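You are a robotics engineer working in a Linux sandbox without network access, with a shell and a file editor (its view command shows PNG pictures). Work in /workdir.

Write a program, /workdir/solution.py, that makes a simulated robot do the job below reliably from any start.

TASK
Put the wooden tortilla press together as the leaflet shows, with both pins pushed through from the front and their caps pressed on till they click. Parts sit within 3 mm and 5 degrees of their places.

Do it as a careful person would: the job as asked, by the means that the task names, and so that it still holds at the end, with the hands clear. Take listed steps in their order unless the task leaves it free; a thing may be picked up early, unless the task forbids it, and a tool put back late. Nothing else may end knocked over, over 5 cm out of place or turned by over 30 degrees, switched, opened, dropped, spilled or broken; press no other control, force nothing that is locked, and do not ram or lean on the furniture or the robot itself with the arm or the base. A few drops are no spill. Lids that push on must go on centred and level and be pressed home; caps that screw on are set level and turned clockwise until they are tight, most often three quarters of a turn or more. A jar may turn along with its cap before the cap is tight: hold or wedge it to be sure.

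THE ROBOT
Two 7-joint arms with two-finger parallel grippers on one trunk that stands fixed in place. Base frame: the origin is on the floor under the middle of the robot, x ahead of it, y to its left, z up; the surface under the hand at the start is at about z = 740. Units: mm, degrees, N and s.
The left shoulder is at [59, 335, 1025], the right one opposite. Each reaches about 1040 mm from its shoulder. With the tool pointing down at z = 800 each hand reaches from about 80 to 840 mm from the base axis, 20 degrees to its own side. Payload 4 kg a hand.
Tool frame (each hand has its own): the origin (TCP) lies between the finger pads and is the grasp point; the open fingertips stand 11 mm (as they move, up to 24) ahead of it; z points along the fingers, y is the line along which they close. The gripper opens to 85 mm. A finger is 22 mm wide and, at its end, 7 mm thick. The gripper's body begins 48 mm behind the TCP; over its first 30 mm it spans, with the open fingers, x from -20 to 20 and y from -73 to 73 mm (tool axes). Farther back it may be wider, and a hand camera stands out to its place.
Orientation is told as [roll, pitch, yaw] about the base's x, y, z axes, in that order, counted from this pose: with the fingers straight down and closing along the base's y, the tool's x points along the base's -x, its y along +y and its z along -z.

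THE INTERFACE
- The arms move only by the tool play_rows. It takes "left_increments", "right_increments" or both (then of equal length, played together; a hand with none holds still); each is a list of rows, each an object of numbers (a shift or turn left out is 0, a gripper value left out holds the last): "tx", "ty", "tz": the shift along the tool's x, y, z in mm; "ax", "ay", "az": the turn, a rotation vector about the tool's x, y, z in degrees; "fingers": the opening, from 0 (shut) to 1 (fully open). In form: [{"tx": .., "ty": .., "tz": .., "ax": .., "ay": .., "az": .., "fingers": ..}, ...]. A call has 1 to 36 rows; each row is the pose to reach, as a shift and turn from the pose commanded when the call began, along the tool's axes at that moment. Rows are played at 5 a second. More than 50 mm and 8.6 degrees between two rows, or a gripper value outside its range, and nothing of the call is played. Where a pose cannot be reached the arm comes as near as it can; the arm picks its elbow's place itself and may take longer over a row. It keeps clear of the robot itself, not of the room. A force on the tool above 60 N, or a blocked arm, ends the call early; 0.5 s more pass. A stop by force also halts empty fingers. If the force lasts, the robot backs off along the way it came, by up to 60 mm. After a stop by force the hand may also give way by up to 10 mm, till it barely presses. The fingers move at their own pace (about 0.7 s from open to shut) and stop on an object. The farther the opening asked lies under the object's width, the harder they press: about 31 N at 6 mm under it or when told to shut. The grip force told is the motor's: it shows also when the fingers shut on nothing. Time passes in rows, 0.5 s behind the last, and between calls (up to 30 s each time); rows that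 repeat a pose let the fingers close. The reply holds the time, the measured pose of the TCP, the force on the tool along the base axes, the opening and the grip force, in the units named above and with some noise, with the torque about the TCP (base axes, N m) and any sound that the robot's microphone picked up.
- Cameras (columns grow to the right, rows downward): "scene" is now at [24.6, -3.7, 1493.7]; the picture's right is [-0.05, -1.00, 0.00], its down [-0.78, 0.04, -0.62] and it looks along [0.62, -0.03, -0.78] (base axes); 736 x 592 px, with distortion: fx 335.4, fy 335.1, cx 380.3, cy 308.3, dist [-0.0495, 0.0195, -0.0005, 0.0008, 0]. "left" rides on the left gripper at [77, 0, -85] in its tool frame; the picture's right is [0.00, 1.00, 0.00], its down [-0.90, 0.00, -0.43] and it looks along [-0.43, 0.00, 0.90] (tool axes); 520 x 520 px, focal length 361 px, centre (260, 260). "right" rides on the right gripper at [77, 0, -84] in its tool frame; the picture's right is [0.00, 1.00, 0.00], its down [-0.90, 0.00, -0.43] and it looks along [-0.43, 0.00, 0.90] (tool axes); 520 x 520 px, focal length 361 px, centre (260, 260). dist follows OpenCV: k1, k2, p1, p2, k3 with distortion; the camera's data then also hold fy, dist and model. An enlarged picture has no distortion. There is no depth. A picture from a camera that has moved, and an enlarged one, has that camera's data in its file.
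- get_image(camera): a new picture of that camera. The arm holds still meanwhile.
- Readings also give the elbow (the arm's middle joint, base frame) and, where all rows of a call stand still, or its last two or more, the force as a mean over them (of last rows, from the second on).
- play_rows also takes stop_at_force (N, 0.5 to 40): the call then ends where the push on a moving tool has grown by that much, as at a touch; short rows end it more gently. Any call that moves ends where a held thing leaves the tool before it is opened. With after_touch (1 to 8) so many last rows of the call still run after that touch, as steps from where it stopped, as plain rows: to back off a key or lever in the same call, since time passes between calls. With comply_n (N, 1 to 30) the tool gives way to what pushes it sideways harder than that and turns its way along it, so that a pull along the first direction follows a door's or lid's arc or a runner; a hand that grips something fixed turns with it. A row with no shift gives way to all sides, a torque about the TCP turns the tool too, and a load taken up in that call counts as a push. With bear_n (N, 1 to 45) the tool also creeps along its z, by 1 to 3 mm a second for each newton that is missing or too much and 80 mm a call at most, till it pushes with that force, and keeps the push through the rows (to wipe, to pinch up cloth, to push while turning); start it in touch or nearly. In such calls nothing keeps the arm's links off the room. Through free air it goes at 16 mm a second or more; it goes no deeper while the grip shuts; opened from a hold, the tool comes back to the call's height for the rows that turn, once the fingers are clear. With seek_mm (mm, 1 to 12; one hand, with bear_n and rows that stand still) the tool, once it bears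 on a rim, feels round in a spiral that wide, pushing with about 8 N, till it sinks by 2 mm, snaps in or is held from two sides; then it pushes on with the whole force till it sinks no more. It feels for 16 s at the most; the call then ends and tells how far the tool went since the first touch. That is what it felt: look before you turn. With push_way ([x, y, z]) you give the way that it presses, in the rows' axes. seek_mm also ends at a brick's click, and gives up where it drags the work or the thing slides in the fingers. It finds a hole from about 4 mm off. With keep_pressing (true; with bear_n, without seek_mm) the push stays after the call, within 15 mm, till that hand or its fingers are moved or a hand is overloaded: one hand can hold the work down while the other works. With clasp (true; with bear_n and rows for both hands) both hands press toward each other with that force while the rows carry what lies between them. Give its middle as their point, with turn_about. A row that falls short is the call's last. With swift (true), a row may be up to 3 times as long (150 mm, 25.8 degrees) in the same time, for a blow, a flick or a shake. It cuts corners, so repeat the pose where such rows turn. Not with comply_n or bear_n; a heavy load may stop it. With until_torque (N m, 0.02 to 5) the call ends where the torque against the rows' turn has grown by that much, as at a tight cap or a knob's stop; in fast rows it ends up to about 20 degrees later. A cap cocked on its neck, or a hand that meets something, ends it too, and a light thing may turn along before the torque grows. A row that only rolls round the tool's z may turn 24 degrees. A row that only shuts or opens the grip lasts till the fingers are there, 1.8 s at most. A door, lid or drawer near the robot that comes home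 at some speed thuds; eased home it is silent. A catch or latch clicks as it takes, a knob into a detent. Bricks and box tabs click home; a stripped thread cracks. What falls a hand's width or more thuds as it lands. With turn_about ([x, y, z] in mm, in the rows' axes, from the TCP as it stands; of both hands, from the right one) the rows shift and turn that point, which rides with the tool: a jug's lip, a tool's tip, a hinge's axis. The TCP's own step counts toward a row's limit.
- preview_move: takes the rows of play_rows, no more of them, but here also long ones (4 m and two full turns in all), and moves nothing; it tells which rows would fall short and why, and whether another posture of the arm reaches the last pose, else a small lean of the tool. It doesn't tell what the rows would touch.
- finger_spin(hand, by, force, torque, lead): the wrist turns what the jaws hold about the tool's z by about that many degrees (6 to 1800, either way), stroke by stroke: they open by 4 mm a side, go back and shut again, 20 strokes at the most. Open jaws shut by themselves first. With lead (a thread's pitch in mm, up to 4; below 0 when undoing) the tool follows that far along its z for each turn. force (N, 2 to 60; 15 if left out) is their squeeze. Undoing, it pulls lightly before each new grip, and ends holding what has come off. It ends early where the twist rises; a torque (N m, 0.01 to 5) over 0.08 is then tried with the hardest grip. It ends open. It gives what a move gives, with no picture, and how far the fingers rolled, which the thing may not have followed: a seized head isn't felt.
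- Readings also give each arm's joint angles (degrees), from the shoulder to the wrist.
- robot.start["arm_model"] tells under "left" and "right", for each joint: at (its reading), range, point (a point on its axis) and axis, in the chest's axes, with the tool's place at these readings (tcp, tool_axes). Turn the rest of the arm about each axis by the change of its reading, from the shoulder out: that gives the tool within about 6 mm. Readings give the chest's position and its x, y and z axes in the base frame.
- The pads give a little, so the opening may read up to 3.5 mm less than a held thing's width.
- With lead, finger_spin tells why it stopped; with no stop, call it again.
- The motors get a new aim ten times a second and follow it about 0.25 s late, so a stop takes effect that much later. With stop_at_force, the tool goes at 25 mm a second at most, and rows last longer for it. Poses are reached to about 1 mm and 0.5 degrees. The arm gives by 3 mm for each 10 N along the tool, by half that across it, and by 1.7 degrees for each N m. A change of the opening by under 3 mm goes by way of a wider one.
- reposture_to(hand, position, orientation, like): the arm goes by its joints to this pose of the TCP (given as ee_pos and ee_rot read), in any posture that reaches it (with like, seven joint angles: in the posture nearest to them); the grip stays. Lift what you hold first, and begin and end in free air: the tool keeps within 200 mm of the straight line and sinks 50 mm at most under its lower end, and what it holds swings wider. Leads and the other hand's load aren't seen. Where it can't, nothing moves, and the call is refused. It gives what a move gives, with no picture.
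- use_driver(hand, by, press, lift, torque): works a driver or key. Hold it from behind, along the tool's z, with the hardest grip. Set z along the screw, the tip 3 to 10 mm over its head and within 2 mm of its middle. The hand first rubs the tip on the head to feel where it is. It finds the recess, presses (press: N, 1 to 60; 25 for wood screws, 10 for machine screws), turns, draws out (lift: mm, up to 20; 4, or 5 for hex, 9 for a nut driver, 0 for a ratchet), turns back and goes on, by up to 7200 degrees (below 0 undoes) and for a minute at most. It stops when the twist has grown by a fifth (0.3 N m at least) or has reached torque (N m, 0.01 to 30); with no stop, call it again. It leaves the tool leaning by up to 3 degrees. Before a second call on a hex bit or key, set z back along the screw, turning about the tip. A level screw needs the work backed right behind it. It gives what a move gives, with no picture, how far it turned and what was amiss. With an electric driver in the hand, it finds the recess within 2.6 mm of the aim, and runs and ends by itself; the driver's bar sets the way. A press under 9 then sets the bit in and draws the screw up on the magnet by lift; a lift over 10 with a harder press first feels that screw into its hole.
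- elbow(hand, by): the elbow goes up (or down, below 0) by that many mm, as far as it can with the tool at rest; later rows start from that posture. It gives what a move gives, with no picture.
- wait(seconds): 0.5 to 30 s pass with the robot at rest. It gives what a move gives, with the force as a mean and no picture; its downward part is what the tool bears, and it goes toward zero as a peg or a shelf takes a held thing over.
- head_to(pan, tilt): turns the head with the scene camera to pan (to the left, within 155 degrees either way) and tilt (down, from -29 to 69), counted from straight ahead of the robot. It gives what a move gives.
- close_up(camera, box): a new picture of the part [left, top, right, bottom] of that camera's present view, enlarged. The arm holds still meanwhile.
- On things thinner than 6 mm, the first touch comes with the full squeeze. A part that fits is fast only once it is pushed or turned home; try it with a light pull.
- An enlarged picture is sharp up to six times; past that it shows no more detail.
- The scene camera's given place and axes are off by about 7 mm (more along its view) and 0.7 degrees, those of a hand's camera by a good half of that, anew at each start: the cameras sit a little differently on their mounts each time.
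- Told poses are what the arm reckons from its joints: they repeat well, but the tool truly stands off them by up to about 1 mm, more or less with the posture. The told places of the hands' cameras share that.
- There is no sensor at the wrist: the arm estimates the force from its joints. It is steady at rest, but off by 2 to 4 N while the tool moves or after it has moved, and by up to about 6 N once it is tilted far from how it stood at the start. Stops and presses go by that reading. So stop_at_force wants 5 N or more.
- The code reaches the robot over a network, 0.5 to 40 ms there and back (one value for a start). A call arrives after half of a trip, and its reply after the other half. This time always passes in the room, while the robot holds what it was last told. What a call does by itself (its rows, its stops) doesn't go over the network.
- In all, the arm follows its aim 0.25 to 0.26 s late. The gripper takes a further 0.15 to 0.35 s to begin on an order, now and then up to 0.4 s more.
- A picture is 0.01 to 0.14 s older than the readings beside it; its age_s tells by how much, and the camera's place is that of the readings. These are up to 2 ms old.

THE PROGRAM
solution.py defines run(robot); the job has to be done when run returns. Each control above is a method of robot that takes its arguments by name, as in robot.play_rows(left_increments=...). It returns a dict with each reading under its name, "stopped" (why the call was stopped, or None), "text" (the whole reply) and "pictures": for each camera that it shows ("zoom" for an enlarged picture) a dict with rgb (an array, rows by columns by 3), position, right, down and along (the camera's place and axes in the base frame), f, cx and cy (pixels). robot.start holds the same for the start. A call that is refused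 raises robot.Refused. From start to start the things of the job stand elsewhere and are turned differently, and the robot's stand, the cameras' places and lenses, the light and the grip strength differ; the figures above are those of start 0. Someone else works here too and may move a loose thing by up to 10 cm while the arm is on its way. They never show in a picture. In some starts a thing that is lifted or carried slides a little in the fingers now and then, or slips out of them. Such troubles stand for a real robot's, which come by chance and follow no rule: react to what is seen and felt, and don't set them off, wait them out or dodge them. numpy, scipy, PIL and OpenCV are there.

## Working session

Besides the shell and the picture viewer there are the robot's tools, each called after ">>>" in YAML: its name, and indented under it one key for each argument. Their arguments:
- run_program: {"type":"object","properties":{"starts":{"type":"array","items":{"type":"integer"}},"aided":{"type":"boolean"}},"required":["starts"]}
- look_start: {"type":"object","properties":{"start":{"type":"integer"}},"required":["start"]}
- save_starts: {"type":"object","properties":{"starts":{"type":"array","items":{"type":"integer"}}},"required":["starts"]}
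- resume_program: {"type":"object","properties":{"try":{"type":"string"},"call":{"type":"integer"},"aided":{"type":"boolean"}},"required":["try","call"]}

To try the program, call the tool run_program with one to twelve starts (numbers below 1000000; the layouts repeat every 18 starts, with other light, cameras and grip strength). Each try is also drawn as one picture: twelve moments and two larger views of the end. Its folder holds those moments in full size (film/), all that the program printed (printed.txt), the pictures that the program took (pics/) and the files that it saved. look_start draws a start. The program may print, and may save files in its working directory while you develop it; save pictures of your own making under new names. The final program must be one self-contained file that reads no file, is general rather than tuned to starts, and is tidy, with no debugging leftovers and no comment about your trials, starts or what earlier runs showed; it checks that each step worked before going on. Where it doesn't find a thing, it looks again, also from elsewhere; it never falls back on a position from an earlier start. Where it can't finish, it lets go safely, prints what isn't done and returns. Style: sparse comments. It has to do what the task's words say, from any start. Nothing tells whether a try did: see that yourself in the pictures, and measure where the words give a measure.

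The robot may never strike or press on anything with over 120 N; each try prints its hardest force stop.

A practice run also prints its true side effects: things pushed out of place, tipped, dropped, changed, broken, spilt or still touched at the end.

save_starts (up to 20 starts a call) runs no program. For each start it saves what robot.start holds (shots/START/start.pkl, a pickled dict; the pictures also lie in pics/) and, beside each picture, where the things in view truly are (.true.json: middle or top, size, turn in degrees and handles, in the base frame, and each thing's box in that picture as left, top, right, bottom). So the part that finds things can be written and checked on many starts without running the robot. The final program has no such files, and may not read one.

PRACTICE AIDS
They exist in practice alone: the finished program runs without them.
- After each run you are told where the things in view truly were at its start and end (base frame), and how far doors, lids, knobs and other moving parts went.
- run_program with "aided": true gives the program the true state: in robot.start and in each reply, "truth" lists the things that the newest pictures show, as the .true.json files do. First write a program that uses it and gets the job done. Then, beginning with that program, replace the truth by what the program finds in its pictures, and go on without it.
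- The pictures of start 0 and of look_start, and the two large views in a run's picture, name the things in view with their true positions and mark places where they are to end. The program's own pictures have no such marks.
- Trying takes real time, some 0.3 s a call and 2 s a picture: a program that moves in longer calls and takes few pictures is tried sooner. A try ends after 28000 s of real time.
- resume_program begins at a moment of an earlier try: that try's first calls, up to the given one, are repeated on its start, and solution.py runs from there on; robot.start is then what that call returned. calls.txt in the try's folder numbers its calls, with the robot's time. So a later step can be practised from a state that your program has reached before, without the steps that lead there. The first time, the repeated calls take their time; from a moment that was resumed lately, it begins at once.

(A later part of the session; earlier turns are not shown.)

```bash
cd /workdir/dev; ls -la; wc -l *.py; ls /workdir /workdir/runs | head -80
```

```text
total 212
drwxr-xr-x 3 agent agent  4096 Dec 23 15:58 .
drwxr-xr-x 7 agent agent  4096 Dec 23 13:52 ..
-rw-r--r-- 1 agent agent  6420 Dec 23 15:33 a_geo.py
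-rw-r--r-- 1 agent agent  7398 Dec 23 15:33 b_parts.py
-rw-r--r-- 1 agent agent  1006 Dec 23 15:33 build.py
-rw-r--r-- 1 agent agent  6241 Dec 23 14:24 c_search.py
-rw-r--r-- 1 agent agent  8415 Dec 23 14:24 c_vis.py
-rw-r--r-- 1 agent agent  2170 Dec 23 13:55 col.py
-rw-r--r-- 1 agent agent  5164 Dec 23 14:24 d_kin.py
-rw-r--r-- 1 agent agent  7244 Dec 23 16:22 e_hand.py
-rw-r--r-- 1 agent agent 13609 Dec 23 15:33 f_bench.py
-rw-r--r-- 1 agent agent   853 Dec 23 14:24 fake.py
-rw-r--r-- 1 agent agent 14422 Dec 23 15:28 g_plan.py
-rw-r--r-- 1 agent agent 22871 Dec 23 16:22 h_job.py
-rw-r--r-- 1 agent agent   974 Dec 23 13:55 lib.py
-rw-r--r-- 1 agent agent  2943 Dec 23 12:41 lib0.py
-rw-r--r-- 1 agent agent  1236 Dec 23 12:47 meas1.py
-rw-r--r-- 1 agent agent  4182 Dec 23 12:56 meas2.py
-rw-r--r-- 1 agent agent  1717 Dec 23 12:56 meas3.py
drwxr-xr-x 2 agent agent  4096 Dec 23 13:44 old
-rw-r--r-- 1 agent agent   568 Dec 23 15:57 sh.py
-rwxr-xr-x 1 agent agent   297 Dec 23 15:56 sl.sh
-rw-r--r-- 1 agent agent  1060 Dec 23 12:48 t_kin.py
-rw-r--r-- 1 agent agent  1626 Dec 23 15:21 t_plan.py
-rw-r--r-- 1 agent agent  2119 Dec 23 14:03 t_search.py
-rw-r--r-- 1 agent agent  1291 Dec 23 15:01 t_survey.py
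-rw-r--r-- 1 agent agent   866 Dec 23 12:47 tools.py
-rw-r--r-- 1 agent agent  3748 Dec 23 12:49 x_bot.py
-rw-r--r-- 1 agent agent   841 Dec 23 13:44 x_collect.py
-rw-r--r-- 1 agent agent  2815 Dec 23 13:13 x_exp.py
-rw-r--r-- 1 agent agent  1586 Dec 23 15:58 x_extra.py
-rw-r--r-- 1 agent agent  4930 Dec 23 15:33 x_log.py
-rwxr-xr-x 1 agent agent   112 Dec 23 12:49 xb.sh
   186 a_geo.py
   131 b_parts.py
    15 build.py
   111 c_search.py
   170 c_vis.py
    33 col.py
   103 d_kin.py
   155 e_hand.py
   272 f_bench.py
    15 fake.py
   278 g_plan.py
   478 h_job.py
    19 lib.py
    57 lib0.py
    25 meas1.py
    63 meas2.py
    28 meas3.py
    11 sh.py
    22 t_kin.py
    26 t_plan.py
    32 t_search.py
    20 t_survey.py
    18 tools.py
    54 x_bot.py
    20 x_collect.py
    21 x_exp.py
    22 x_extra.py
    79 x_log.py
  2464 total
/workdir:
dev
pics
runs
shots
solution.py
start0

/workdir/runs:
002_start0
003_start3
004_start3
005_start3
006_start3
007_start21
008_start21
009_start21
010_start0
010_start1
010_start10
010_start11
010_start2
010_start3
010_start4
010_start5
010_start6
010_start7
010_start8
010_start9
011_start12
011_start13
011_start14
011_start15
011_start16
011_start17
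012_start0
013_start0
013_start1
014_start1
014_start10
014_start11
014_start13
014_start2
014_start3
014_start4
014_start5
014_start6
014_start7
014_start8
014_start9
```

```bash
cd /workdir/dev; cat a_geo.py b_parts.py
```

```text
"""Assembles the wooden tortilla press: blocks, posts, lid, pin, cap, lever, pin, cap."""
import functools
import itertools
import re
from collections import Counter, namedtuple

import cv2
import numpy as np
from scipy.spatial import ConvexHull
from scipy.spatial.distance import cdist
from scipy.spatial.transform import Rotation

HANDS = ("left", "right")
X, Y, Z = np.eye(3)


# ---------------------------------------------------------------- rigid motions

def shift(x=0.0, y=0.0, z=0.0):
    T = np.eye(4)
    T[:3, 3] = x, y, z
    return T


def turn(axis, degrees=1.0):
    T = np.eye(4)
    T[:3, :3] = cv2.Rodrigues(np.radians(np.multiply(axis, degrees)))[0]
    return T


def nudge(v):
    return shift(*v[:3]) @ turn(v[3:])


def about(point, motion):
    return shift(*point) @ motion @ shift(*-np.asarray(point))


def inv(T):
    out = np.eye(4)
    out[:3, :3] = T[:3, :3].T
    out[:3, 3] = -T[:3, :3].T @ T[:3, 3]
    return out


def carry(T, points):
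    return np.asarray(points, float) @ T[:3, :3].T + T[:3, 3]


def step_between(A, B):
    """Shift (mm) and rotation vector (degrees) from A to B, in A's axes."""
    D = inv(A) @ B
    return np.r_[D[:3, 3], np.degrees(Rotation.from_matrix(D[:3, :3]).as_rotvec())]


def apart(A, B):
    v = step_between(A, B)
    return np.linalg.norm(v[:3]), np.linalg.norm(v[3:])


def tween(poses, mm, degrees=6.0):
    """Poses on straight lines from the first of these through the others, without the first."""
    out = []
    for A, B in itertools.pairwise(poses):
        v = step_between(A, B)
        count = int(max(np.linalg.norm(v[:3]) / mm, np.linalg.norm(v[3:]) / degrees)) + 1
        out += [A @ nudge(v * (i + 1) / count) for i in range(count)]
    return out


def heading(v):
    return np.degrees(np.arctan2(v[1], v[0]))


def unit(v):
    return v / np.maximum(np.linalg.norm(v, axis=-1, keepdims=True), 1e-12)


DOWN = turn(Y, 180)


# ---------------------------------------------------------------- shapes

class Solid:
    """A convex body with its faces and edges."""

    def __init__(self, points):
        self.points = np.asarray(points, float)
        hull = ConvexHull(self.points)
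        self.planes = hull.equations[np.unique(hull.equations.round(4), axis=0, return_index=True)[1]]
        ends, normals = [], []
        for a, (corners, around) in enumerate(zip(hull.simplices, hull.neighbors)):
            for k, b in enumerate(around):
                na, nb = hull.equations[a, :3], hull.equations[b, :3]
                if a < b and na @ nb < 0.9999:
                    ends.append(self.points[np.delete(corners, k)])
                    normals.append((na, nb))
        self.ends, self.normals = np.array(ends), np.array(normals)
        self.sharp = (self.normals[:, 0] * self.normals[:, 1]).sum(1) < 0.5
        self.middle = (self.points.min(0) + self.points.max(0)) / 2
        self.radius = np.linalg.norm(self.points - self.middle, axis=1).max()

    def gap(self, points):
        return (points @ self.planes[:, :3].T + self.planes[:, 3]).max(-1)

    def hides(self, points, eye, margin):
        start = points @ self.planes[:, :3].T + self.planes[:, 3] - margin
        rate = (eye - points) @ self.planes[:, :3].T
        t = -start / np.where(np.abs(rate) < 1e-9, 1e-9, rate)
        enter = np.where(rate < 0, t, 0).max(1)
        leave = np.where(rate >= 0, t, 1).min(1)
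        return np.maximum(enter, 0) < leave


def along(ends, spacing):
    """Evenly spread points on segments, and the segment of each."""
    span = ends[:, 1] - ends[:, 0]
    count = np.maximum(1, np.round(np.linalg.norm(span, axis=1) / spacing)).astype(int)
    which = np.repeat(np.arange(len(ends)), count)
    t = (np.arange(len(which)) - np.repeat(np.cumsum(count) - count, count) + 0.5) / count[which]
    return ends[which, 0] + span[which] * t[:, None], which


class Shape:
    """A union of convex bodies; rims are outlines of holes, each with its face's normal."""

    def __init__(self, solids, rims=()):
        self.solids = [s if isinstance(s, Solid) else Solid(s) for s in solids]
        self.corners = np.vstack([s.points for s in self.solids])
        ends = [s.ends for s in self.solids]
        normals = [s.normals for s in self.solids]
        sharp = [s.sharp for s in self.solids]
        for loop, normal in rims:
            ends.append(np.stack([loop, np.roll(loop, 1, 0)], 1))
            normals.append(np.tile(normal, (len(loop), 2, 1)))
            sharp.append(np.ones(len(loop), bool))
        self.ends, self.normals, self.sharp = np.vstack(ends), np.vstack(normals), np.hstack(sharp)
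        self.low, self.high = self.corners.min(0), self.corners.max(0)
        self.middle = (self.low + self.high) / 2
        self.radius = np.linalg.norm(self.corners - self.middle, axis=1).max()
        wire = np.vstack([self.corners, along(np.vstack([s.ends for s in self.solids]), 4.0)[0]])
        self.wire = wire[np.unique((wire / 2.5).round(), axis=0, return_index=True)[1]]

    def gap(self, points):
        return np.min([s.gap(points) for s in self.solids], 0)


def clearance(a, A, b, B, enough=15.0):
    """The gap between two shapes at these poses, as far as it is under `enough`."""
    D = inv(B) @ A
    if np.linalg.norm(carry(D, a.middle) - b.middle) > a.radius + b.radius + enough:
        return enough
    for one, other, T in ((a, b, D), (b, a, inv(D))):
        points = carry(T, one.wire)
        points = points[((points > other.low - enough) & (points < other.high + enough)).all(1)]
        if len(points):
            enough = min(enough, other.gap(points).min())
    return enough


def box(x, y, z):
    return np.array(list(itertools.product(x, y, z)), float)


def circle(radius, start=0, stop=360, count=24):
    a = np.radians(np.linspace(start, stop, count, endpoint=stop - start < 360))
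    return radius * np.c_[np.cos(a), np.sin(a)]


def slab(profile, *sides):
    """An (x, z) profile at each of these y."""
    return np.array([(x, y, z) for x, z in profile for y in sides], float)


def lathe(profile):
    """An (x, radius) profile spun about x."""
    return np.array([(x, y, z) for x, r in profile for y, z in circle(r)], float)


def rod(radius, *heights):
    return np.array([(x, y, z) for x, y in circle(radius, count=12) for z in heights])


def bore(half, radius):
    return [(slab(circle(radius), side * half), side * Y) for side in (-1, 1)]



# ---------------------------------------------------------------- the robot's own shape

def fingertip(width):
    return 11 + 13 * np.sqrt(1 - (min(width, 85) / 85.5) ** 2)


@functools.cache
def gripper(width):
    """Pads, their links and the palm in the tool's axes, at an opening in whole mm."""
    tip, w = fingertip(width), width / 2
    pad = box((-11, 11), (w, w + 7), (tip - 38, tip))
    back = np.vstack([box((-8, 8), (w + 6, w + 8), (tip - 17,)), box((-8, 8), (w + 6, w + 20), (tip - 44,))])
    inner = np.vstack([box((-20, 20), (w + 1, w + 15), (tip - 39,)), box((-20, 20), (7, 20), (-77,))])
    outer = np.vstack([box((-14, 14), (w + 8, w + 31), (tip - 45,)), box((-14, 14), (30, 68 + w / 8), (-58, -90))])
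    fingers = [part * (1, side, 1) for part in (pad, back, inner, outer) for side in (-1, 1)]
    return Shape(fingers + [box((-20, 20), (-20, 20), (-48, -78))])


def hand_balls(width):
    """Balls (x, y, z, radius) that roughly fill the hand."""
    w = width / 2
    paired = [(0, w + 4, fingertip(width) - 10, 13), (0, w + 12, -18, 23), (0, 46 + w / 4, -58, 32), (58, 24, -155, 33)]
    single = [(0, 0, -80, 42), (0, 0, -120, 44), (76, 0, -97, 28), (-44, 0, -95, 28)]
    wrist = [(0, 0, z, 50) for z in range(-160, -320, -50)]
    return np.array(paired + [(x, -y, z, r) for x, y, z, r in paired] + single + wrist, float)


WRIST = Shape([rod(39, -62, -142), rod(47, -142, -310), box((40, 97), (-16, 16), (-116, -78)),
               box((0, 86), (-47, 47), (-172, -138)), box((-58, -38), (-15, 15), (-118, -72))])
UPPER_ARM, FOREARM = Shape([rod(58, -55, 475)]), Shape([rod(52, -50, 364)])
TRUNK = Shape([box((-100, 140), (-420, 420), (800, 895)), box((-100, 110), (-90, 90), (895, 1560))])


# ---------------------------------------------------------------- the things of the job, in mm

TABLE = 740.0
MORTISE_X, MORTISE_Y = 114.3, 30.0
SAME = np.eye(4)


class Grip:
    """The tool's pose in a part's axes; `lead` is the first of the grips that come at the part the same way."""

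    def __init__(self, pose, width, cost=0.0, lead=None):
        self.pose, self.width, self.cost, self.lead = pose, width, cost, lead or self


def grips(axis, width, spots, angles=range(0, 360, 15)):
    """Grips that close along an axis of a part, from many angles, at each (point, depth, cost) spot."""
    out = []
    for angle, side in itertools.product(angles, (0, 180)):
        way, lead = turn(axis, angle) @ turn(Z, heading(axis) - 90) @ DOWN @ turn(Z, side), None
        for point, depth, cost in spots:
            out.append(Grip(shift(*point) @ way @ shift(0, 0, depth - fingertip(width)), width, cost, lead))
            lead = out[-1].lead
    return out


class Kind:
    """A sort of thing: how it looks, can lie and can be held; `key` marks the end to watch while it is fitted."""

    def __init__(self, name, shape, paints, alike=(), lyings=(SAME,), grips=(), key=None, marks=()):
        self.name, self.shape, self.lyings, self.grips, self.key = name, shape, lyings, grips, key
        self.pieces = list(zip(shape.solids, paints.split())) + list(marks)
        self.alike = [SAME, *alike]
        self.round = len(alike) > 1


def upright(name, foot, holds):
    body = slab([*circle(15, 0, 180, 13), (-15, 2 - foot), (15, 2 - foot)], -9, 9)
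    shape = Shape([np.vstack([body, box((-13, 13), (-7, 7), (-foot,))])], bore(9, 5.75))
    return Kind(name, shape, "dark", [turn(Z, 180)], [SAME, turn(Y, 90), turn(X, 90)], holds,
                box((-15, 15), (-9, 9), (2 - foot,)))


def round_spots(*xs):
    return [((x, 0, 0), depth, cost + 0.1 * i) for i, x in enumerate(xs) for depth, cost in ((8, 0), (5.5, 0.1), (3, 0.6))]


# Bored parts have their origin in the bore, which runs along y; pins and caps point along x.
MORTISES = [(box((-15.25, 15.25), (-9.25, 9.25), (0,))[[0, 1, 3, 2]] + centre, Z)
            for centre in box((-MORTISE_X, MORTISE_X), (-MORTISE_Y, MORTISE_Y), (0,))]
BASE = Kind("base", Shape([box((-145, 145), (-80, 80), (-30, 0))], MORTISES), "wood", [turn(Z, 180)])
BLOCK = upright("hinge block", 34.3,
                grips(Y, 18, [((0, 0, 0), 9, 0), ((0, 0, 0), 5.5, 0.1), ((0, 0, 0), 2, 0.4), ((0, 0, -12), 5, 0.4)])
                + grips(X, 30, [((0, 0, 0), 9.5, 0.9), ((0, 0, -14), 6, 0.5), ((0, 0, -14), 0, 0.9)]))
POST = upright("lever post", 88.3,
               grips(Y, 18, [((0, 0, -8), 11, 0), ((0, 0, -8), 6, 0.1), ((0, 0, -16), 2, 0.4)])
               + grips(X, 30, [((0, 0, -10), 11, 0.3), ((0, 0, -16), 5, 0.4), ((0, 0, -16), 0, 0.8)]))
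LID = Kind("lid", Shape([box((40, 212), (-80, 80), (-12, 12)),
                         slab([*circle(12, 90, 270, 13), (40, -12), (40, 12)], -20, 20),
                         slab([(50, 12), (65, 40.5), (185, 40.5), (200, 12)], -16, 16)], bore(20, 5.5)),
           "wood wood dark", key=box((0,), (-20, 20), (12,)),
           grips=grips(Y, 32, [((120, 0, 28), 13, 0), ((120, 0, 28), 8, 0.1), ((120, 0, 30), 6, 0.5)], range(-60, 61, 10)))
LEVER = Kind("lever", Shape([slab([*circle(13, 90, 270, 13), (183, -13), (183, 13)], -19.9, 19.9),
                             lathe([(183, 9.7), (250, 12.5), (266, 11.5), (272, 7)])], bore(19.9, 5.5)),
             "wood wood", [turn(X, 180)], [SAME, turn(X, 90)],
             grips(Y, 40, [((110, 0, 0), 10, 0), ((110, 0, 0), 6, 0.1), ((110, 0, 0), 3, 0.5)]),
             box((0,), (-20, 20), (-13, 13)))
ROLLS = [turn(X, angle) for angle in range(15, 360, 15)]
PIN = Kind("pin", Shape([lathe([(-22, 9), (-20, 11), (-2, 11), (0, 9)]), lathe([(0, 5), (89, 5), (92, 3)])]),
           "pale pale", ROLLS, [turn(Y, 3.8), turn(Y, -90)],
           grips(Y, 22, round_spots(-14, -16.5, -19), range(-75, 76, 15)), lathe([(89, 5)])[::4])
CAP = Kind("cap", Shape([lathe([(0, 11), (18, 11), (21, 7.8)])], [(lathe([(0, 6.5)]), -X)]),
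           "red", ROLLS, [SAME, turn(Y, 90), turn(Y, -90)],
           grips(Y, 22, round_spots(13.5, 16), range(-75, 76, 15)), lathe([(-13, 5.5)])[::4])
SHALLOW_GRIPS = grips(Y, 22, [((11, 0, 0), 0.2, 0)], [0])
CRADLES = {PIN: [shift(-35, 85, 21), shift(-35, 30, 21)], CAP: [shift(-10.5, -30.5, 21), shift(-10.5, -85.5, 21)]}
REST = Kind("pin rest", Shape([box((-62.5, 62.5), (-110, 110), (0, 10))]), "pale",
            marks=[(Solid(carry(T, CAP.shape.corners)), "red") for T in CRADLES[CAP]])
LEAFLET = Kind("leaflet", Shape([slab([(-96.5, 0), (0, 265), (96.5, 0)], -210, 210)]), "any", [turn(Z, 180)])

# Where the parts go, in the leaflet's order and the base's axes: the front is -y. `way` leads out of the seat,
# and the part is gauged at the point of it that has the number `hover`.
Seat = namedtuple("Seat", "name kind pose way hover")
HINGE, PIVOT = shift(-MORTISE_X, 0, 12.2), shift(MORTISE_X, 0, 66.2)
CAP_DEPTH = 78.5


def pinning(name, joint):
    pin = joint @ shift(0, -39, 0) @ turn(Z, 90)
    return [Seat(name + " pin", PIN, pin, ((0, -102, 0), (0, -104, 25)), 0),
            Seat(name + " cap", CAP, pin @ shift(CAP_DEPTH), ((0, 22, 0), (0, 26, 25)), 0)]


SEATS = [*(Seat(f"{side} {kind.name}", kind, shift(0, y, 0) @ joint, ((0, 0, 31),), 0)
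           for kind, joint in ((BLOCK, HINGE), (POST, PIVOT)) for side, y in (("back", MORTISE_Y), ("front", -MORTISE_Y))),
         Seat("lid", LID, HINGE, ((-7, 0, 2), (-7, 0, 33), (-12, 0, 86)), 1), *pinning("hinge", HINGE),
         Seat("lever", LEVER, PIVOT @ turn(Z, 180), ((0, 0, 34),), 0), *pinning("lever", PIVOT)]
```

```bash
cd /workdir/dev; cat c_vis.py c_search.py e_hand.py
```

```text
# ---------------------------------------------------------------- fitting shapes to pictures

class View:
    """A picture; `told` is the camera's given pose, `screens` are the robot's parts that may hide things."""

    def __init__(self, picture, camera):
        axes = np.array([picture[k] for k in ("right", "down", "along")], float).T
        self.told = shift(*picture["position"])
        self.told[:3, :3] = Rotation.from_matrix(axes).as_matrix()
        self.camera, self.pose, self.screens = camera, self.told @ camera.mount, []
        self.focal = np.array([picture["f"], picture.get("fy") or picture["f"]], float)
        self.centre = np.array([picture["cx"], picture["cy"]], float) - 0.5
        self.dist = picture.get("dist")
        self.rgb = np.asarray(picture["rgb"])[..., :3]
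        self.size = np.array(self.rgb.shape[1::-1])
        self._tones = None

    def tones(self):
        """Brightness and two colour ratios, all logarithmic; shadows hardly show in the ratios."""
        if self._tones is None:
            r, g, b = cv2.split(np.log(cv2.GaussianBlur(self.rgb.astype(np.float32), (0, 0), 0.7) + 12))
            self._tones = cv2.merge([0.2 * (r + g + b), r - b, 1.5 * (r - g)])
        return self._tones

    def project(self, points, pose=None):
        pose = self.pose if pose is None else pose
        p = (points - pose[:3, 3]) @ pose[:3, :3]
        uv = p[..., :2] / np.maximum(p[..., 2:], 5.0)
        if self.dist is not None:
            r2 = np.minimum((uv * uv).sum(-1, keepdims=True), 2.5)
            uv = uv * (1 + self.dist[0] * r2 + self.dist[1] * r2 * r2)
        return uv * self.focal + self.centre

    def rays(self, pixels):
        raw = uv = (np.asarray(pixels, float) - self.centre) / self.focal
        if self.dist is not None:
            for _ in range(5):
                r2 = np.minimum((uv * uv).sum(-1, keepdims=True), 2.5)
                uv = raw / (1 + self.dist[0] * r2 + self.dist[1] * r2 * r2)
        return np.concatenate([uv, np.ones_like(uv[..., :1])], -1) @ self.pose[:3, :3].T

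    def at_height(self, pixels, z):
        ray, eye = self.rays(pixels), self.pose[:3, 3]
        return eye + ray * ((z - eye[2]) / np.minimum(ray[..., 2:], -1e-3))

    def inside(self, pixels, border=0):
        return ((pixels >= border) & (pixels <= self.size - 1 - border)).all(-1)

    def pixels_per_mm(self, points):
        return self.focal[0] / np.maximum((points - self.pose[:3, 3]) @ self.pose[:3, 2], 20.0)


def hidden(points, eye, bodies, margin):
    out = np.zeros(len(points), bool)
    for shape, T in bodies:
        p, e = carry(inv(T), points), carry(inv(T), eye)
        way = unit(p - e)
        for solid in shape.solids:
            near = np.linalg.norm(np.cross(solid.middle - e, way), axis=1) < solid.radius + margin + 1
            near &= ~out
            if near.any():
                out[near] = solid.hides(p[near], e, margin)
    return out


def outline(view, shape, T, others=()):
    """Points of the shape's visible edges and their directions, in the shape's axes."""
    eye = carry(inv(T), view.pose[:3, 3])
    facing = (shape.normals * unit(eye - shape.ends.mean(1))[:, None]).sum(2)
    rim = (facing.max(1) > 0) & (facing.min(1) <= 0)
    ends = shape.ends[rim | (shape.sharp & (facing.min(1) > 0.12))]
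    scale = view.pixels_per_mm(carry(T, shape.middle))
    points, which = along(ends, np.clip(7.0 / scale, shape.radius / 70, 6.0))
    ways = unit(ends[:, 1] - ends[:, 0])[which]
    world = carry(T, points)
    keep = view.inside(view.project(world), 4) & ((world - view.pose[:3, 3]) @ view.pose[:3, 2] > 15)
    keep &= np.linalg.norm(np.cross(ways, unit(eye - points)), axis=1) > 0.25
    points, ways, world = points[keep], ways[keep], world[keep]
    keep = ~hidden(world, view.pose[:3, 3], [(shape, T), *others], -0.25)
    keep &= ~hidden(world, view.pose[:3, 3], view.screens, 1.5)
    return points[keep], ways[keep]


def edge_profiles(view, T, points, ways, reach):
    """Strength of the picture's edges across the outline, from -reach to reach pixels."""
    pixels = view.project(carry(T, points))
    tangent = unit(view.project(carry(T, points + 0.1 * ways)) - pixels)
    normal = tangent[:, ::-1] * (1, -1)
    offsets = np.arange(-reach - 2, reach + 3)
    tones = 0
    for side in (-2.4, -1.2, 0, 1.2, 2.4):
        at = ((pixels + side * tangent)[:, None] + offsets[:, None] * normal[:, None]).astype(np.float32)
        tones = tones + cv2.remap(view.tones(), at, None, cv2.INTER_LINEAR, borderMode=cv2.BORDER_REPLICATE) / 5
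    return pixels, normal, np.linalg.norm(tones[:, 2:] - tones[:, :-2], axis=2)


def edge_matches(view, T, points, ways, reach_mm):
    scale = view.pixels_per_mm(carry(T, points))
    reach = np.maximum(reach_mm * scale, 2.0)
    most = int(min(np.ceil(reach.max()), 70))
    pixels, normal, power = edge_profiles(view, T, points, ways, most)
    before, mid, after = power[:, :-2], power[:, 1:-1], power[:, 2:]
    offsets = np.arange(-most, most + 1)
    peak = (mid >= before) & (mid > after) & (np.abs(offsets) <= reach[:, None])
    score = peak * np.minimum(mid, 0.3) * np.exp(-(offsets / reach[:, None]) ** 2)
    n, k = np.arange(len(points)), score.argmax(1)
    a, b, c = before[n, k], mid[n, k], after[n, k]
    offset = offsets[k] + np.clip(0.5 * (a - c) / np.minimum(a - 2 * b + c, -1e-6), -0.5, 0.5)
    weight = np.clip((b - 0.025) / 0.1, 0, 1) * (score[n, k] > 0)
    return pixels + offset[:, None] * normal, normal, weight, scale


class Fit:
    """Moves shapes till their edges lie on those of the pictures.

    `layout(x)` gives, for each view, its camera pose and the (shape, pose) pairs to match;
    `spread` is how far each number of x is expected to lie from zero.
    """

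    def __init__(self, views, layout, spread, others, reach):
        self.views, self.layout, self.others = views, layout, others
        self.spread = np.asarray(spread, float)
        self.x, self.doubt = np.zeros(len(spread)), self.spread.copy()
        for within in (*np.geomspace(reach, 0.8, int(3 + 2 * np.log(reach))), 0.7):
            self.improve(within)
        self.grade()

    def match(self, reach):
        matches = []
        for i, (view, (pose, bodies)) in enumerate(zip(self.views, self.layout(self.x))):
            view.pose = pose
            for j, (shape, T) in enumerate(bodies):
                points, ways = outline(view, shape, T, self.others + bodies[:j] + bodies[j + 1:])
                if len(points):
                    matches.append((i, j, points, *edge_matches(view, T, points, ways, reach)))
        return matches

    def misses(self, x, matches):
        scene = self.layout(x)
        return np.hstack([((self.views[i].project(carry(scene[i][1][j][1], points), scene[i][0]) - found)
                           * normal).sum(1) / scale for i, j, points, found, normal, _, scale in matches])

    def improve(self, reach):
        matches = self.match(reach)
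        if not matches:
            return
        sure = np.hstack([m[5] for m in matches])
        pixel = 1 / np.hstack([m[6] for m in matches])
        miss = self.misses(self.x, matches)
        free = self.spread > 0
        x, trust = self.x[free], self.spread[free] ** -2
        slope = np.stack([self.misses(self.x + 0.01 * e, matches) - miss for e in np.eye(len(free))[free]], 1) * 100
        step = np.zeros(len(x))
        for soft in (0.6, 0.4, 0.3, 0.25):
            weight = sure / (1 + ((miss + slope @ step) / np.maximum(soft * reach, 0.5 * pixel)) ** 2) ** 2
            weight /= 1 + 4 * pixel ** 2
            normal = slope.T @ (slope * weight[:, None]) + np.diag(trust)
            step = -np.linalg.solve(normal, slope.T @ (weight * miss) + x * trust)
        self.x[free] += step
        self.doubt[free] = np.sqrt(np.diag(np.linalg.inv(normal)))

    def grade(self):
        """Per view and body, the number of outline points and how many of them lie on an edge."""
        self.count, self.hits = np.zeros((2, len(self.views), len(self.layout(self.x)[0][1])))
        for m in self.match(1.2):
            on = np.abs(self.misses(self.x, [m])) < np.maximum(0.5, 1.0 / m[6])
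            self.count[m[:2]], self.hits[m[:2]] = len(on), (on * np.minimum(1, 2 * m[5])).sum()
        self.quality = self.hits.sum() / max(self.count.sum(), 20)
        self.share = self.hits.sum(0) / np.maximum(self.count.sum(0), 15)


# ---------------------------------------------------------------- searching pictures by colour

# Log ratios red/green and green/blue, counted from those of the table.
PAINTS = {"table": (0, 0), "grey": (0.26, 0.17), "pale": (0.40, 0.41), "wood": (0.61, 0.52),
          "dark": (0.60, 0.31), "red": (1.05, 0.25)}
# How much a pixel of each of those colours speaks for a surface of this paint.
EVIDENCE = {"table": (1, -1, -1, -1, -1, -1), "any": (-1, 1, 1, 1, 1, 1), "pale": (-1, -0.4, 1, -0.8, -0.8, -1),
            "wood": (-1, -0.8, -0.4, 1, 0.2, 0), "dark": (-1, -0.5, -0.5, -0.2, 1, 0), "red": (-1, -1, -1, -0.8, 0, 1)}


def chroma(view):
    r, g, b = cv2.split(np.log(cv2.GaussianBlur(view.rgb.astype(np.float32), (0, 0), 0.8) + 4))
    return cv2.merge([r - g, g - b])


def table_colour(view):
    """The colour of the table, taken from the bluest part of the work area."""
    pixels = view.project(box(np.arange(300, 850, 6), np.arange(-500, 500, 6), (TABLE,)))
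    u, v = pixels[view.inside(pixels)].astype(int).T
    colours = chroma(view)[v, u]
    warmth = colours.sum(1)
    return np.median(colours[warmth < np.percentile(warmth, 10) + 0.12], axis=0)


def silhouette(view, bodies, grow=0.0):
    """The pixels that (solid, pose) pairs cover, grown by so many mm."""
    mask = np.zeros(view.rgb.shape[:2], np.uint8)
    for solid, T in bodies:
        points = carry(T, solid.points)
        if ((points - view.pose[:3, 3]) @ view.pose[:3, 2]).max() > 10:
            hull = cv2.convexHull(np.clip(view.project(points), -3000, 3000).round().astype(np.int32))
            cv2.fillConvexPoly(mask, hull, 1)
            if grow:
                cv2.polylines(mask, [hull], True, 1, int(np.clip(2 * grow * view.pixels_per_mm(points).min(), 1, 99)))
    return mask > 0


def solids_of(bodies):
    return [(solid, T) for shape, T in bodies for solid in shape.solids]


def paint_maps(view, white):
    """For each paint, how sure each pixel is to show it, from -1 to 1."""
    colours = chroma(view) - white
    distance = np.stack([((colours - np.float32(paint)) ** 2).sum(2) for paint in PAINTS.values()])
    likely = np.exp((distance.min(0) - distance) / 0.012)
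    maps = dict(zip(EVIDENCE, np.tensordot(list(EVIDENCE.values()), likely / likely.sum(0), 1).astype(np.float32)))
    light = view.tones()[..., 0] / 0.6
    dim = np.clip((np.percentile(light, 70) - light - 0.65) / 0.3, -0.6, 1)
    maps["dark"] += dim * likely[3] / likely.sum(0)
    return maps


def stencils(pieces, T, eye, centre, step, half):
    """Per paint, weights for what the (solid, paint) pieces cover on the level of centre; and for a ring round it."""
    label = np.zeros((2 * half + 1, 2 * half + 1), np.uint8)
    names = list(dict.fromkeys(paint for _, paint in pieces))
    for solid, paint in pieces:
        rays = carry(T, solid.points) - eye
        flat = eye + rays * ((centre[2] - eye[2]) / np.minimum(rays[:, 2:], -1.0)) - centre
        hull = cv2.convexHull(np.clip(16 * (flat[:, :2] / step + half), -9999, 9999).astype(np.int32))
        cv2.fillConvexPoly(label, hull, names.index(paint) + 1, shift=4)
    ring = (cv2.dilate(label, np.ones((7, 7))) > 0) & (label == 0)
    masks = {paint: np.float32(label == i + 1) for i, paint in enumerate(names)}
    total = sum(np.sqrt(mask.sum()) for mask in masks.values())
    inside = {paint: mask / (np.sqrt(mask.sum() + 1) * total) for paint, mask in masks.items()}
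    return inside, np.float32(ring / ring.sum())


def search(view, maps, kind, lying, floor, middle, reach, allowed):
    """Scored poses where the colours look like the kind lying that way on that floor."""
    eye, shape = view.pose[:3, 3], kind.shape
    corners = carry(lying, shape.corners - shape.middle)
    z, height = floor - corners[:, 2].min(), np.ptp(corners[:, 2])
    length = np.linalg.norm(corners[:, :2], axis=1).max()
    step = max(1.5, shape.radius / 25)
    slant = (np.linalg.norm(middle[:2] - eye[:2]) + reach / 2) / max(eye[2] - z - height / 2, 50)
    half = int((length + 0.6 * height * min(slant, 2.5)) / step) + 5
    count = int(reach / step)
    x, y = np.meshgrid(*(c + step * np.arange(-count - half, count + half + 1) for c in middle[:2]))
    grid = np.dstack([x, y, np.full_like(x, z)])
    pixels = view.project(grid).astype(np.float32)
    blur = max(0.3, 0.4 * step * view.pixels_per_mm(grid[half + count, half + count]))
    flat = {paint: cv2.remap(cv2.GaussianBlur(maps[paint], (0, 0), min(blur, 8)), pixels, None, cv2.INTER_LINEAR)
            for paint in {paint for _, paint in kind.pieces}}
    grid = grid[half:-half, half:-half]
    near = cv2.blur(np.max(list(flat.values()), 0), (5, 5))[half:-half, half:-half]
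    promising = (near > -0.05) & allowed(grid) & (cv2.dilate(near, np.ones((half, half))) > 0.35)
    tile = int(np.clip(10 * step * (eye[2] - z) / height, 40, 300) / step)
    period = min([360] + [abs(heading(R[:3, 0])) for R in (lying @ S @ inv(lying) for S in kind.alike[1:])
                          if R[2, 2] > 0.99])
    found = []
    for i, j in itertools.product(range(0, len(grid), tile), repeat=2):
        rows, columns = np.nonzero(promising[i:i + tile, j:j + tile])
        if not len(rows):
            continue
        top, bottom, left, right = i + rows.min(), i + rows.max() + 1, j + columns.min(), j + columns.max() + 1
        cells = grid[top:bottom, left:right]
        centre = cells.mean((0, 1))
        patches = {paint: m[top:bottom + 2 * half, left:right + 2 * half] for paint, m in flat.items()}
        for yaw in np.arange(0, period - 1, np.clip(np.degrees(1.8 * step / length), 4, 15)):
            local = turn(Z, yaw) @ lying @ shift(*-shape.middle)
            inside, ring = stencils(kind.pieces, shift(*centre) @ local, eye, centre, step, half)
            score = sum(cv2.matchTemplate(patches[paint], weights, cv2.TM_CCORR) for paint, weights in inside.items())
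            score -= cv2.matchTemplate(np.maximum(patches[kind.pieces[0][1]], 0), ring, cv2.TM_CCORR)
            score *= promising[top:bottom, left:right]
            peaks = (score > 0.1) & (score == cv2.dilate(score, np.ones((9, 9))))
            found += [(s, shift(*p) @ local) for s, p in zip(score[peaks], cells[peaks])]
    return found


# ---------------------------------------------------------------- moving and looking

SCATTER = np.array([0.7, 0.7, 0.7, 0.15, 0.15, 0.15])


class Trouble(Exception):
    """A step did not work out; it can be tried again."""


class Link:
    """The robot's controls and its latest readings."""

    def __init__(self, robot):
        self.robot, self.readings, self.clicks = robot, robot.start, 0

    def call(self, control, **arguments):
        try:
            reply = getattr(self.robot, control)(**arguments)
        except self.robot.Refused as refusal:
            raise Trouble(f"{control} was refused: {refusal}") from None
        if "left_ee_pos" in reply:
            self.readings = reply
        self.clicks += bool(re.search(r"heard:.*(snap|click)", reply["text"]))
        return reply


class Camera:
    """One of the cameras, with what has been measured of its mount and its colours."""

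    def __init__(self, link, name, hand=None):
        self.link, self.name, self.hand = link, name, hand
        self.mount = np.eye(4)
        self.first = View(link.robot.start["pictures"][name], self)
        self.white = table_colour(self.first)
        self.seat = self.first.told if hand is None else inv(hand.pose) @ self.first.told

    @property
    def pose(self):
        return (SAME if self.hand is None else self.hand.pose) @ self.seat @ self.mount

    def shoot(self, points=None):
        """A picture, enlarged to show just these points if that gains much."""
        size = self.first.size
        if points is not None:
            pixels = np.clip(self.first.project(points, self.pose), 0, size)
            share = max(((np.ptp(pixels, axis=0) + 16) / size).max(), 0.17)
            if share < 0.7:
                corner = np.clip((pixels.min(0) + pixels.max(0) - share * size) / 2, 0, size - share * size)
                frame = [int(value) for value in (*corner, *(corner + share * size))]
                return View(self.link.call("close_up", camera=self.name, box=frame)["pictures"]["zoom"], self)
        return View(self.link.call("get_image", camera=self.name)["pictures"][self.name], self)


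class Hand:
    """One arm with its gripper and camera."""

    def __init__(self, link, name, side):
        self.link, self.name = link, name
        chest = shift(*link.readings["chest position"])
        self.arm = Arm(link.readings["arm_model"][name], chest, side)
        self.camera = Camera(link, name, self)
        self.load, self.grip, self.escape, self.aim = None, None, [], self.pose

    @property
    def pose(self):
        T = shift(*self.link.readings[self.name + "_ee_pos"])
        T[:3, :3] = Rotation.from_euler("xyz", self.link.readings[self.name + "_ee_rot"], degrees=True).as_matrix()
        return T @ DOWN

    @property
    def joints(self):
        return np.array(self.link.readings[self.name + "_joint angles"], float)

    @property
    def width(self):
        return float(np.clip(self.link.readings[self.name + "_width"], 0, 85))

    @property
    def force(self):
        return np.array(self.link.readings[self.name + "_ft_force"], float)

    def bodies(self):
        """The gripper, then the rest of the arm."""
        points = self.arm.forward(self.joints[None])[1][0]
        out = [(gripper(round(self.width)), self.pose), (WRIST, self.pose)]
        for shape, start, end in ((UPPER_ARM, points[1], points[3]), (FOREARM, points[3], points[5])):
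            way = unit(end - start)
            out.append((shape, shift(*start) @ turn(unit(np.cross(Z, way)), np.degrees(np.arccos(way[2])))))
        return out

    def balls(self, postures, width=None, load=None):
        """Centres (per posture) and radii of balls that fill the arm and a (shape, pose) load."""
        T, points, _ = self.arm.forward(postures)
        local = hand_balls(self.width if width is None else width)
        if load:
            wire = load[0].wire[np.unique((load[0].wire / 14).round(), axis=0, return_index=True)[1]]
            local = np.vstack([local, np.c_[carry(load[1], wire), np.full(len(wire), 3)]])
        t = np.linspace(0.2, 1, 5)[:, None]
        links = [points[:, [i]] * (1 - t) + points[:, [j]] * t for i, j in ((5, 3), (3, 1))]
        centres = np.concatenate([local[:, :3] @ T[:, :3, :3].transpose(0, 2, 1) + T[:, None, :3, 3], *links], 1)
        return centres, np.r_[local[:, 3], np.full(10, 58)]

    def burden(self):
        return self.load and (self.load.kind.shape, self.load.local)

    def command(self, control, **arguments):
        """Runs a control and notices if the load is lost meanwhile."""
        reply = self.link.call(control, **arguments)
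        if self.load and ("left the tool" in (reply["stopped"] or "") or self.width < self.grip.width - 5):
            thing, self.load = self.load, None
            thing.lose()
            raise Trouble(f"the {thing.kind.name} slipped out of the fingers")
        return reply

    def move(self, *goals, pace=30.0, touch=None):
        """Goes straight through the tool poses, `pace` mm a row; tells whether it was stopped by a touch."""
        poses = tween([self.pose, *goals], pace)
        poses.append(poses[-1])
        for i in range(0, len(poses), 36):
            # Rows count from the last aim; only a miss beyond the arm's usual scatter is made up for.
            start = self.pose @ nudge(np.clip(step_between(self.pose, self.aim), -SCATTER, SCATTER))
            rows = [dict(zip(("tx", "ty", "tz", "ax", "ay", "az"), map(float, step_between(start, T))))
                    for T in poses[i:i + 36]]
            reply = self.command("play_rows", **{self.name + "_increments": rows},
                                 **({"stop_at_force": touch} if touch else {}))
            self.aim = self.pose if reply["stopped"] else poses[i:i + 36][-1]
            if reply["stopped"] and touch:
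                return True
            if reply["stopped"] or "out of reach" in reply["text"]:
                raise Trouble(f"the {self.name} hand did not get there: {reply['stopped'] or 'out of reach'}")
        return False

    def swing(self, posture, tool=None):
        """Goes to a posture by its joints."""
        self.aim = self.arm.tool_at(posture) if tool is None else tool
        angles = Rotation.from_matrix((self.aim @ DOWN)[:3, :3]).as_euler("xyz", degrees=True)
        reply = self.command("reposture_to", hand=self.name, position=self.aim[:3, 3].tolist(),
                             orientation=angles.tolist(), like=posture.tolist())
        if reply["stopped"]:
            raise Trouble(f"the {self.name} arm was stopped: {reply['stopped']}")

    def open_to(self, width):
        if self.load or abs(self.width - width) > 3:
            self.link.call("play_rows", **{self.name + "_increments": [{"fingers": min(width / 85, 1.0)}] * 2})
        self.load = None

    def seize(self, thing, grip):
        self.link.call("play_rows", **{self.name + "_increments": [{"fingers": 0.0}] * 3})
        if abs(self.width - grip.width) > 3.5:
            self.open_to(max(self.width, grip.width) + 14)
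            raise Trouble(f"the fingers missed the {thing.kind.name}")
        self.load, self.grip = thing, grip
        thing.put(self.pose @ inv(grip.pose), self)
```

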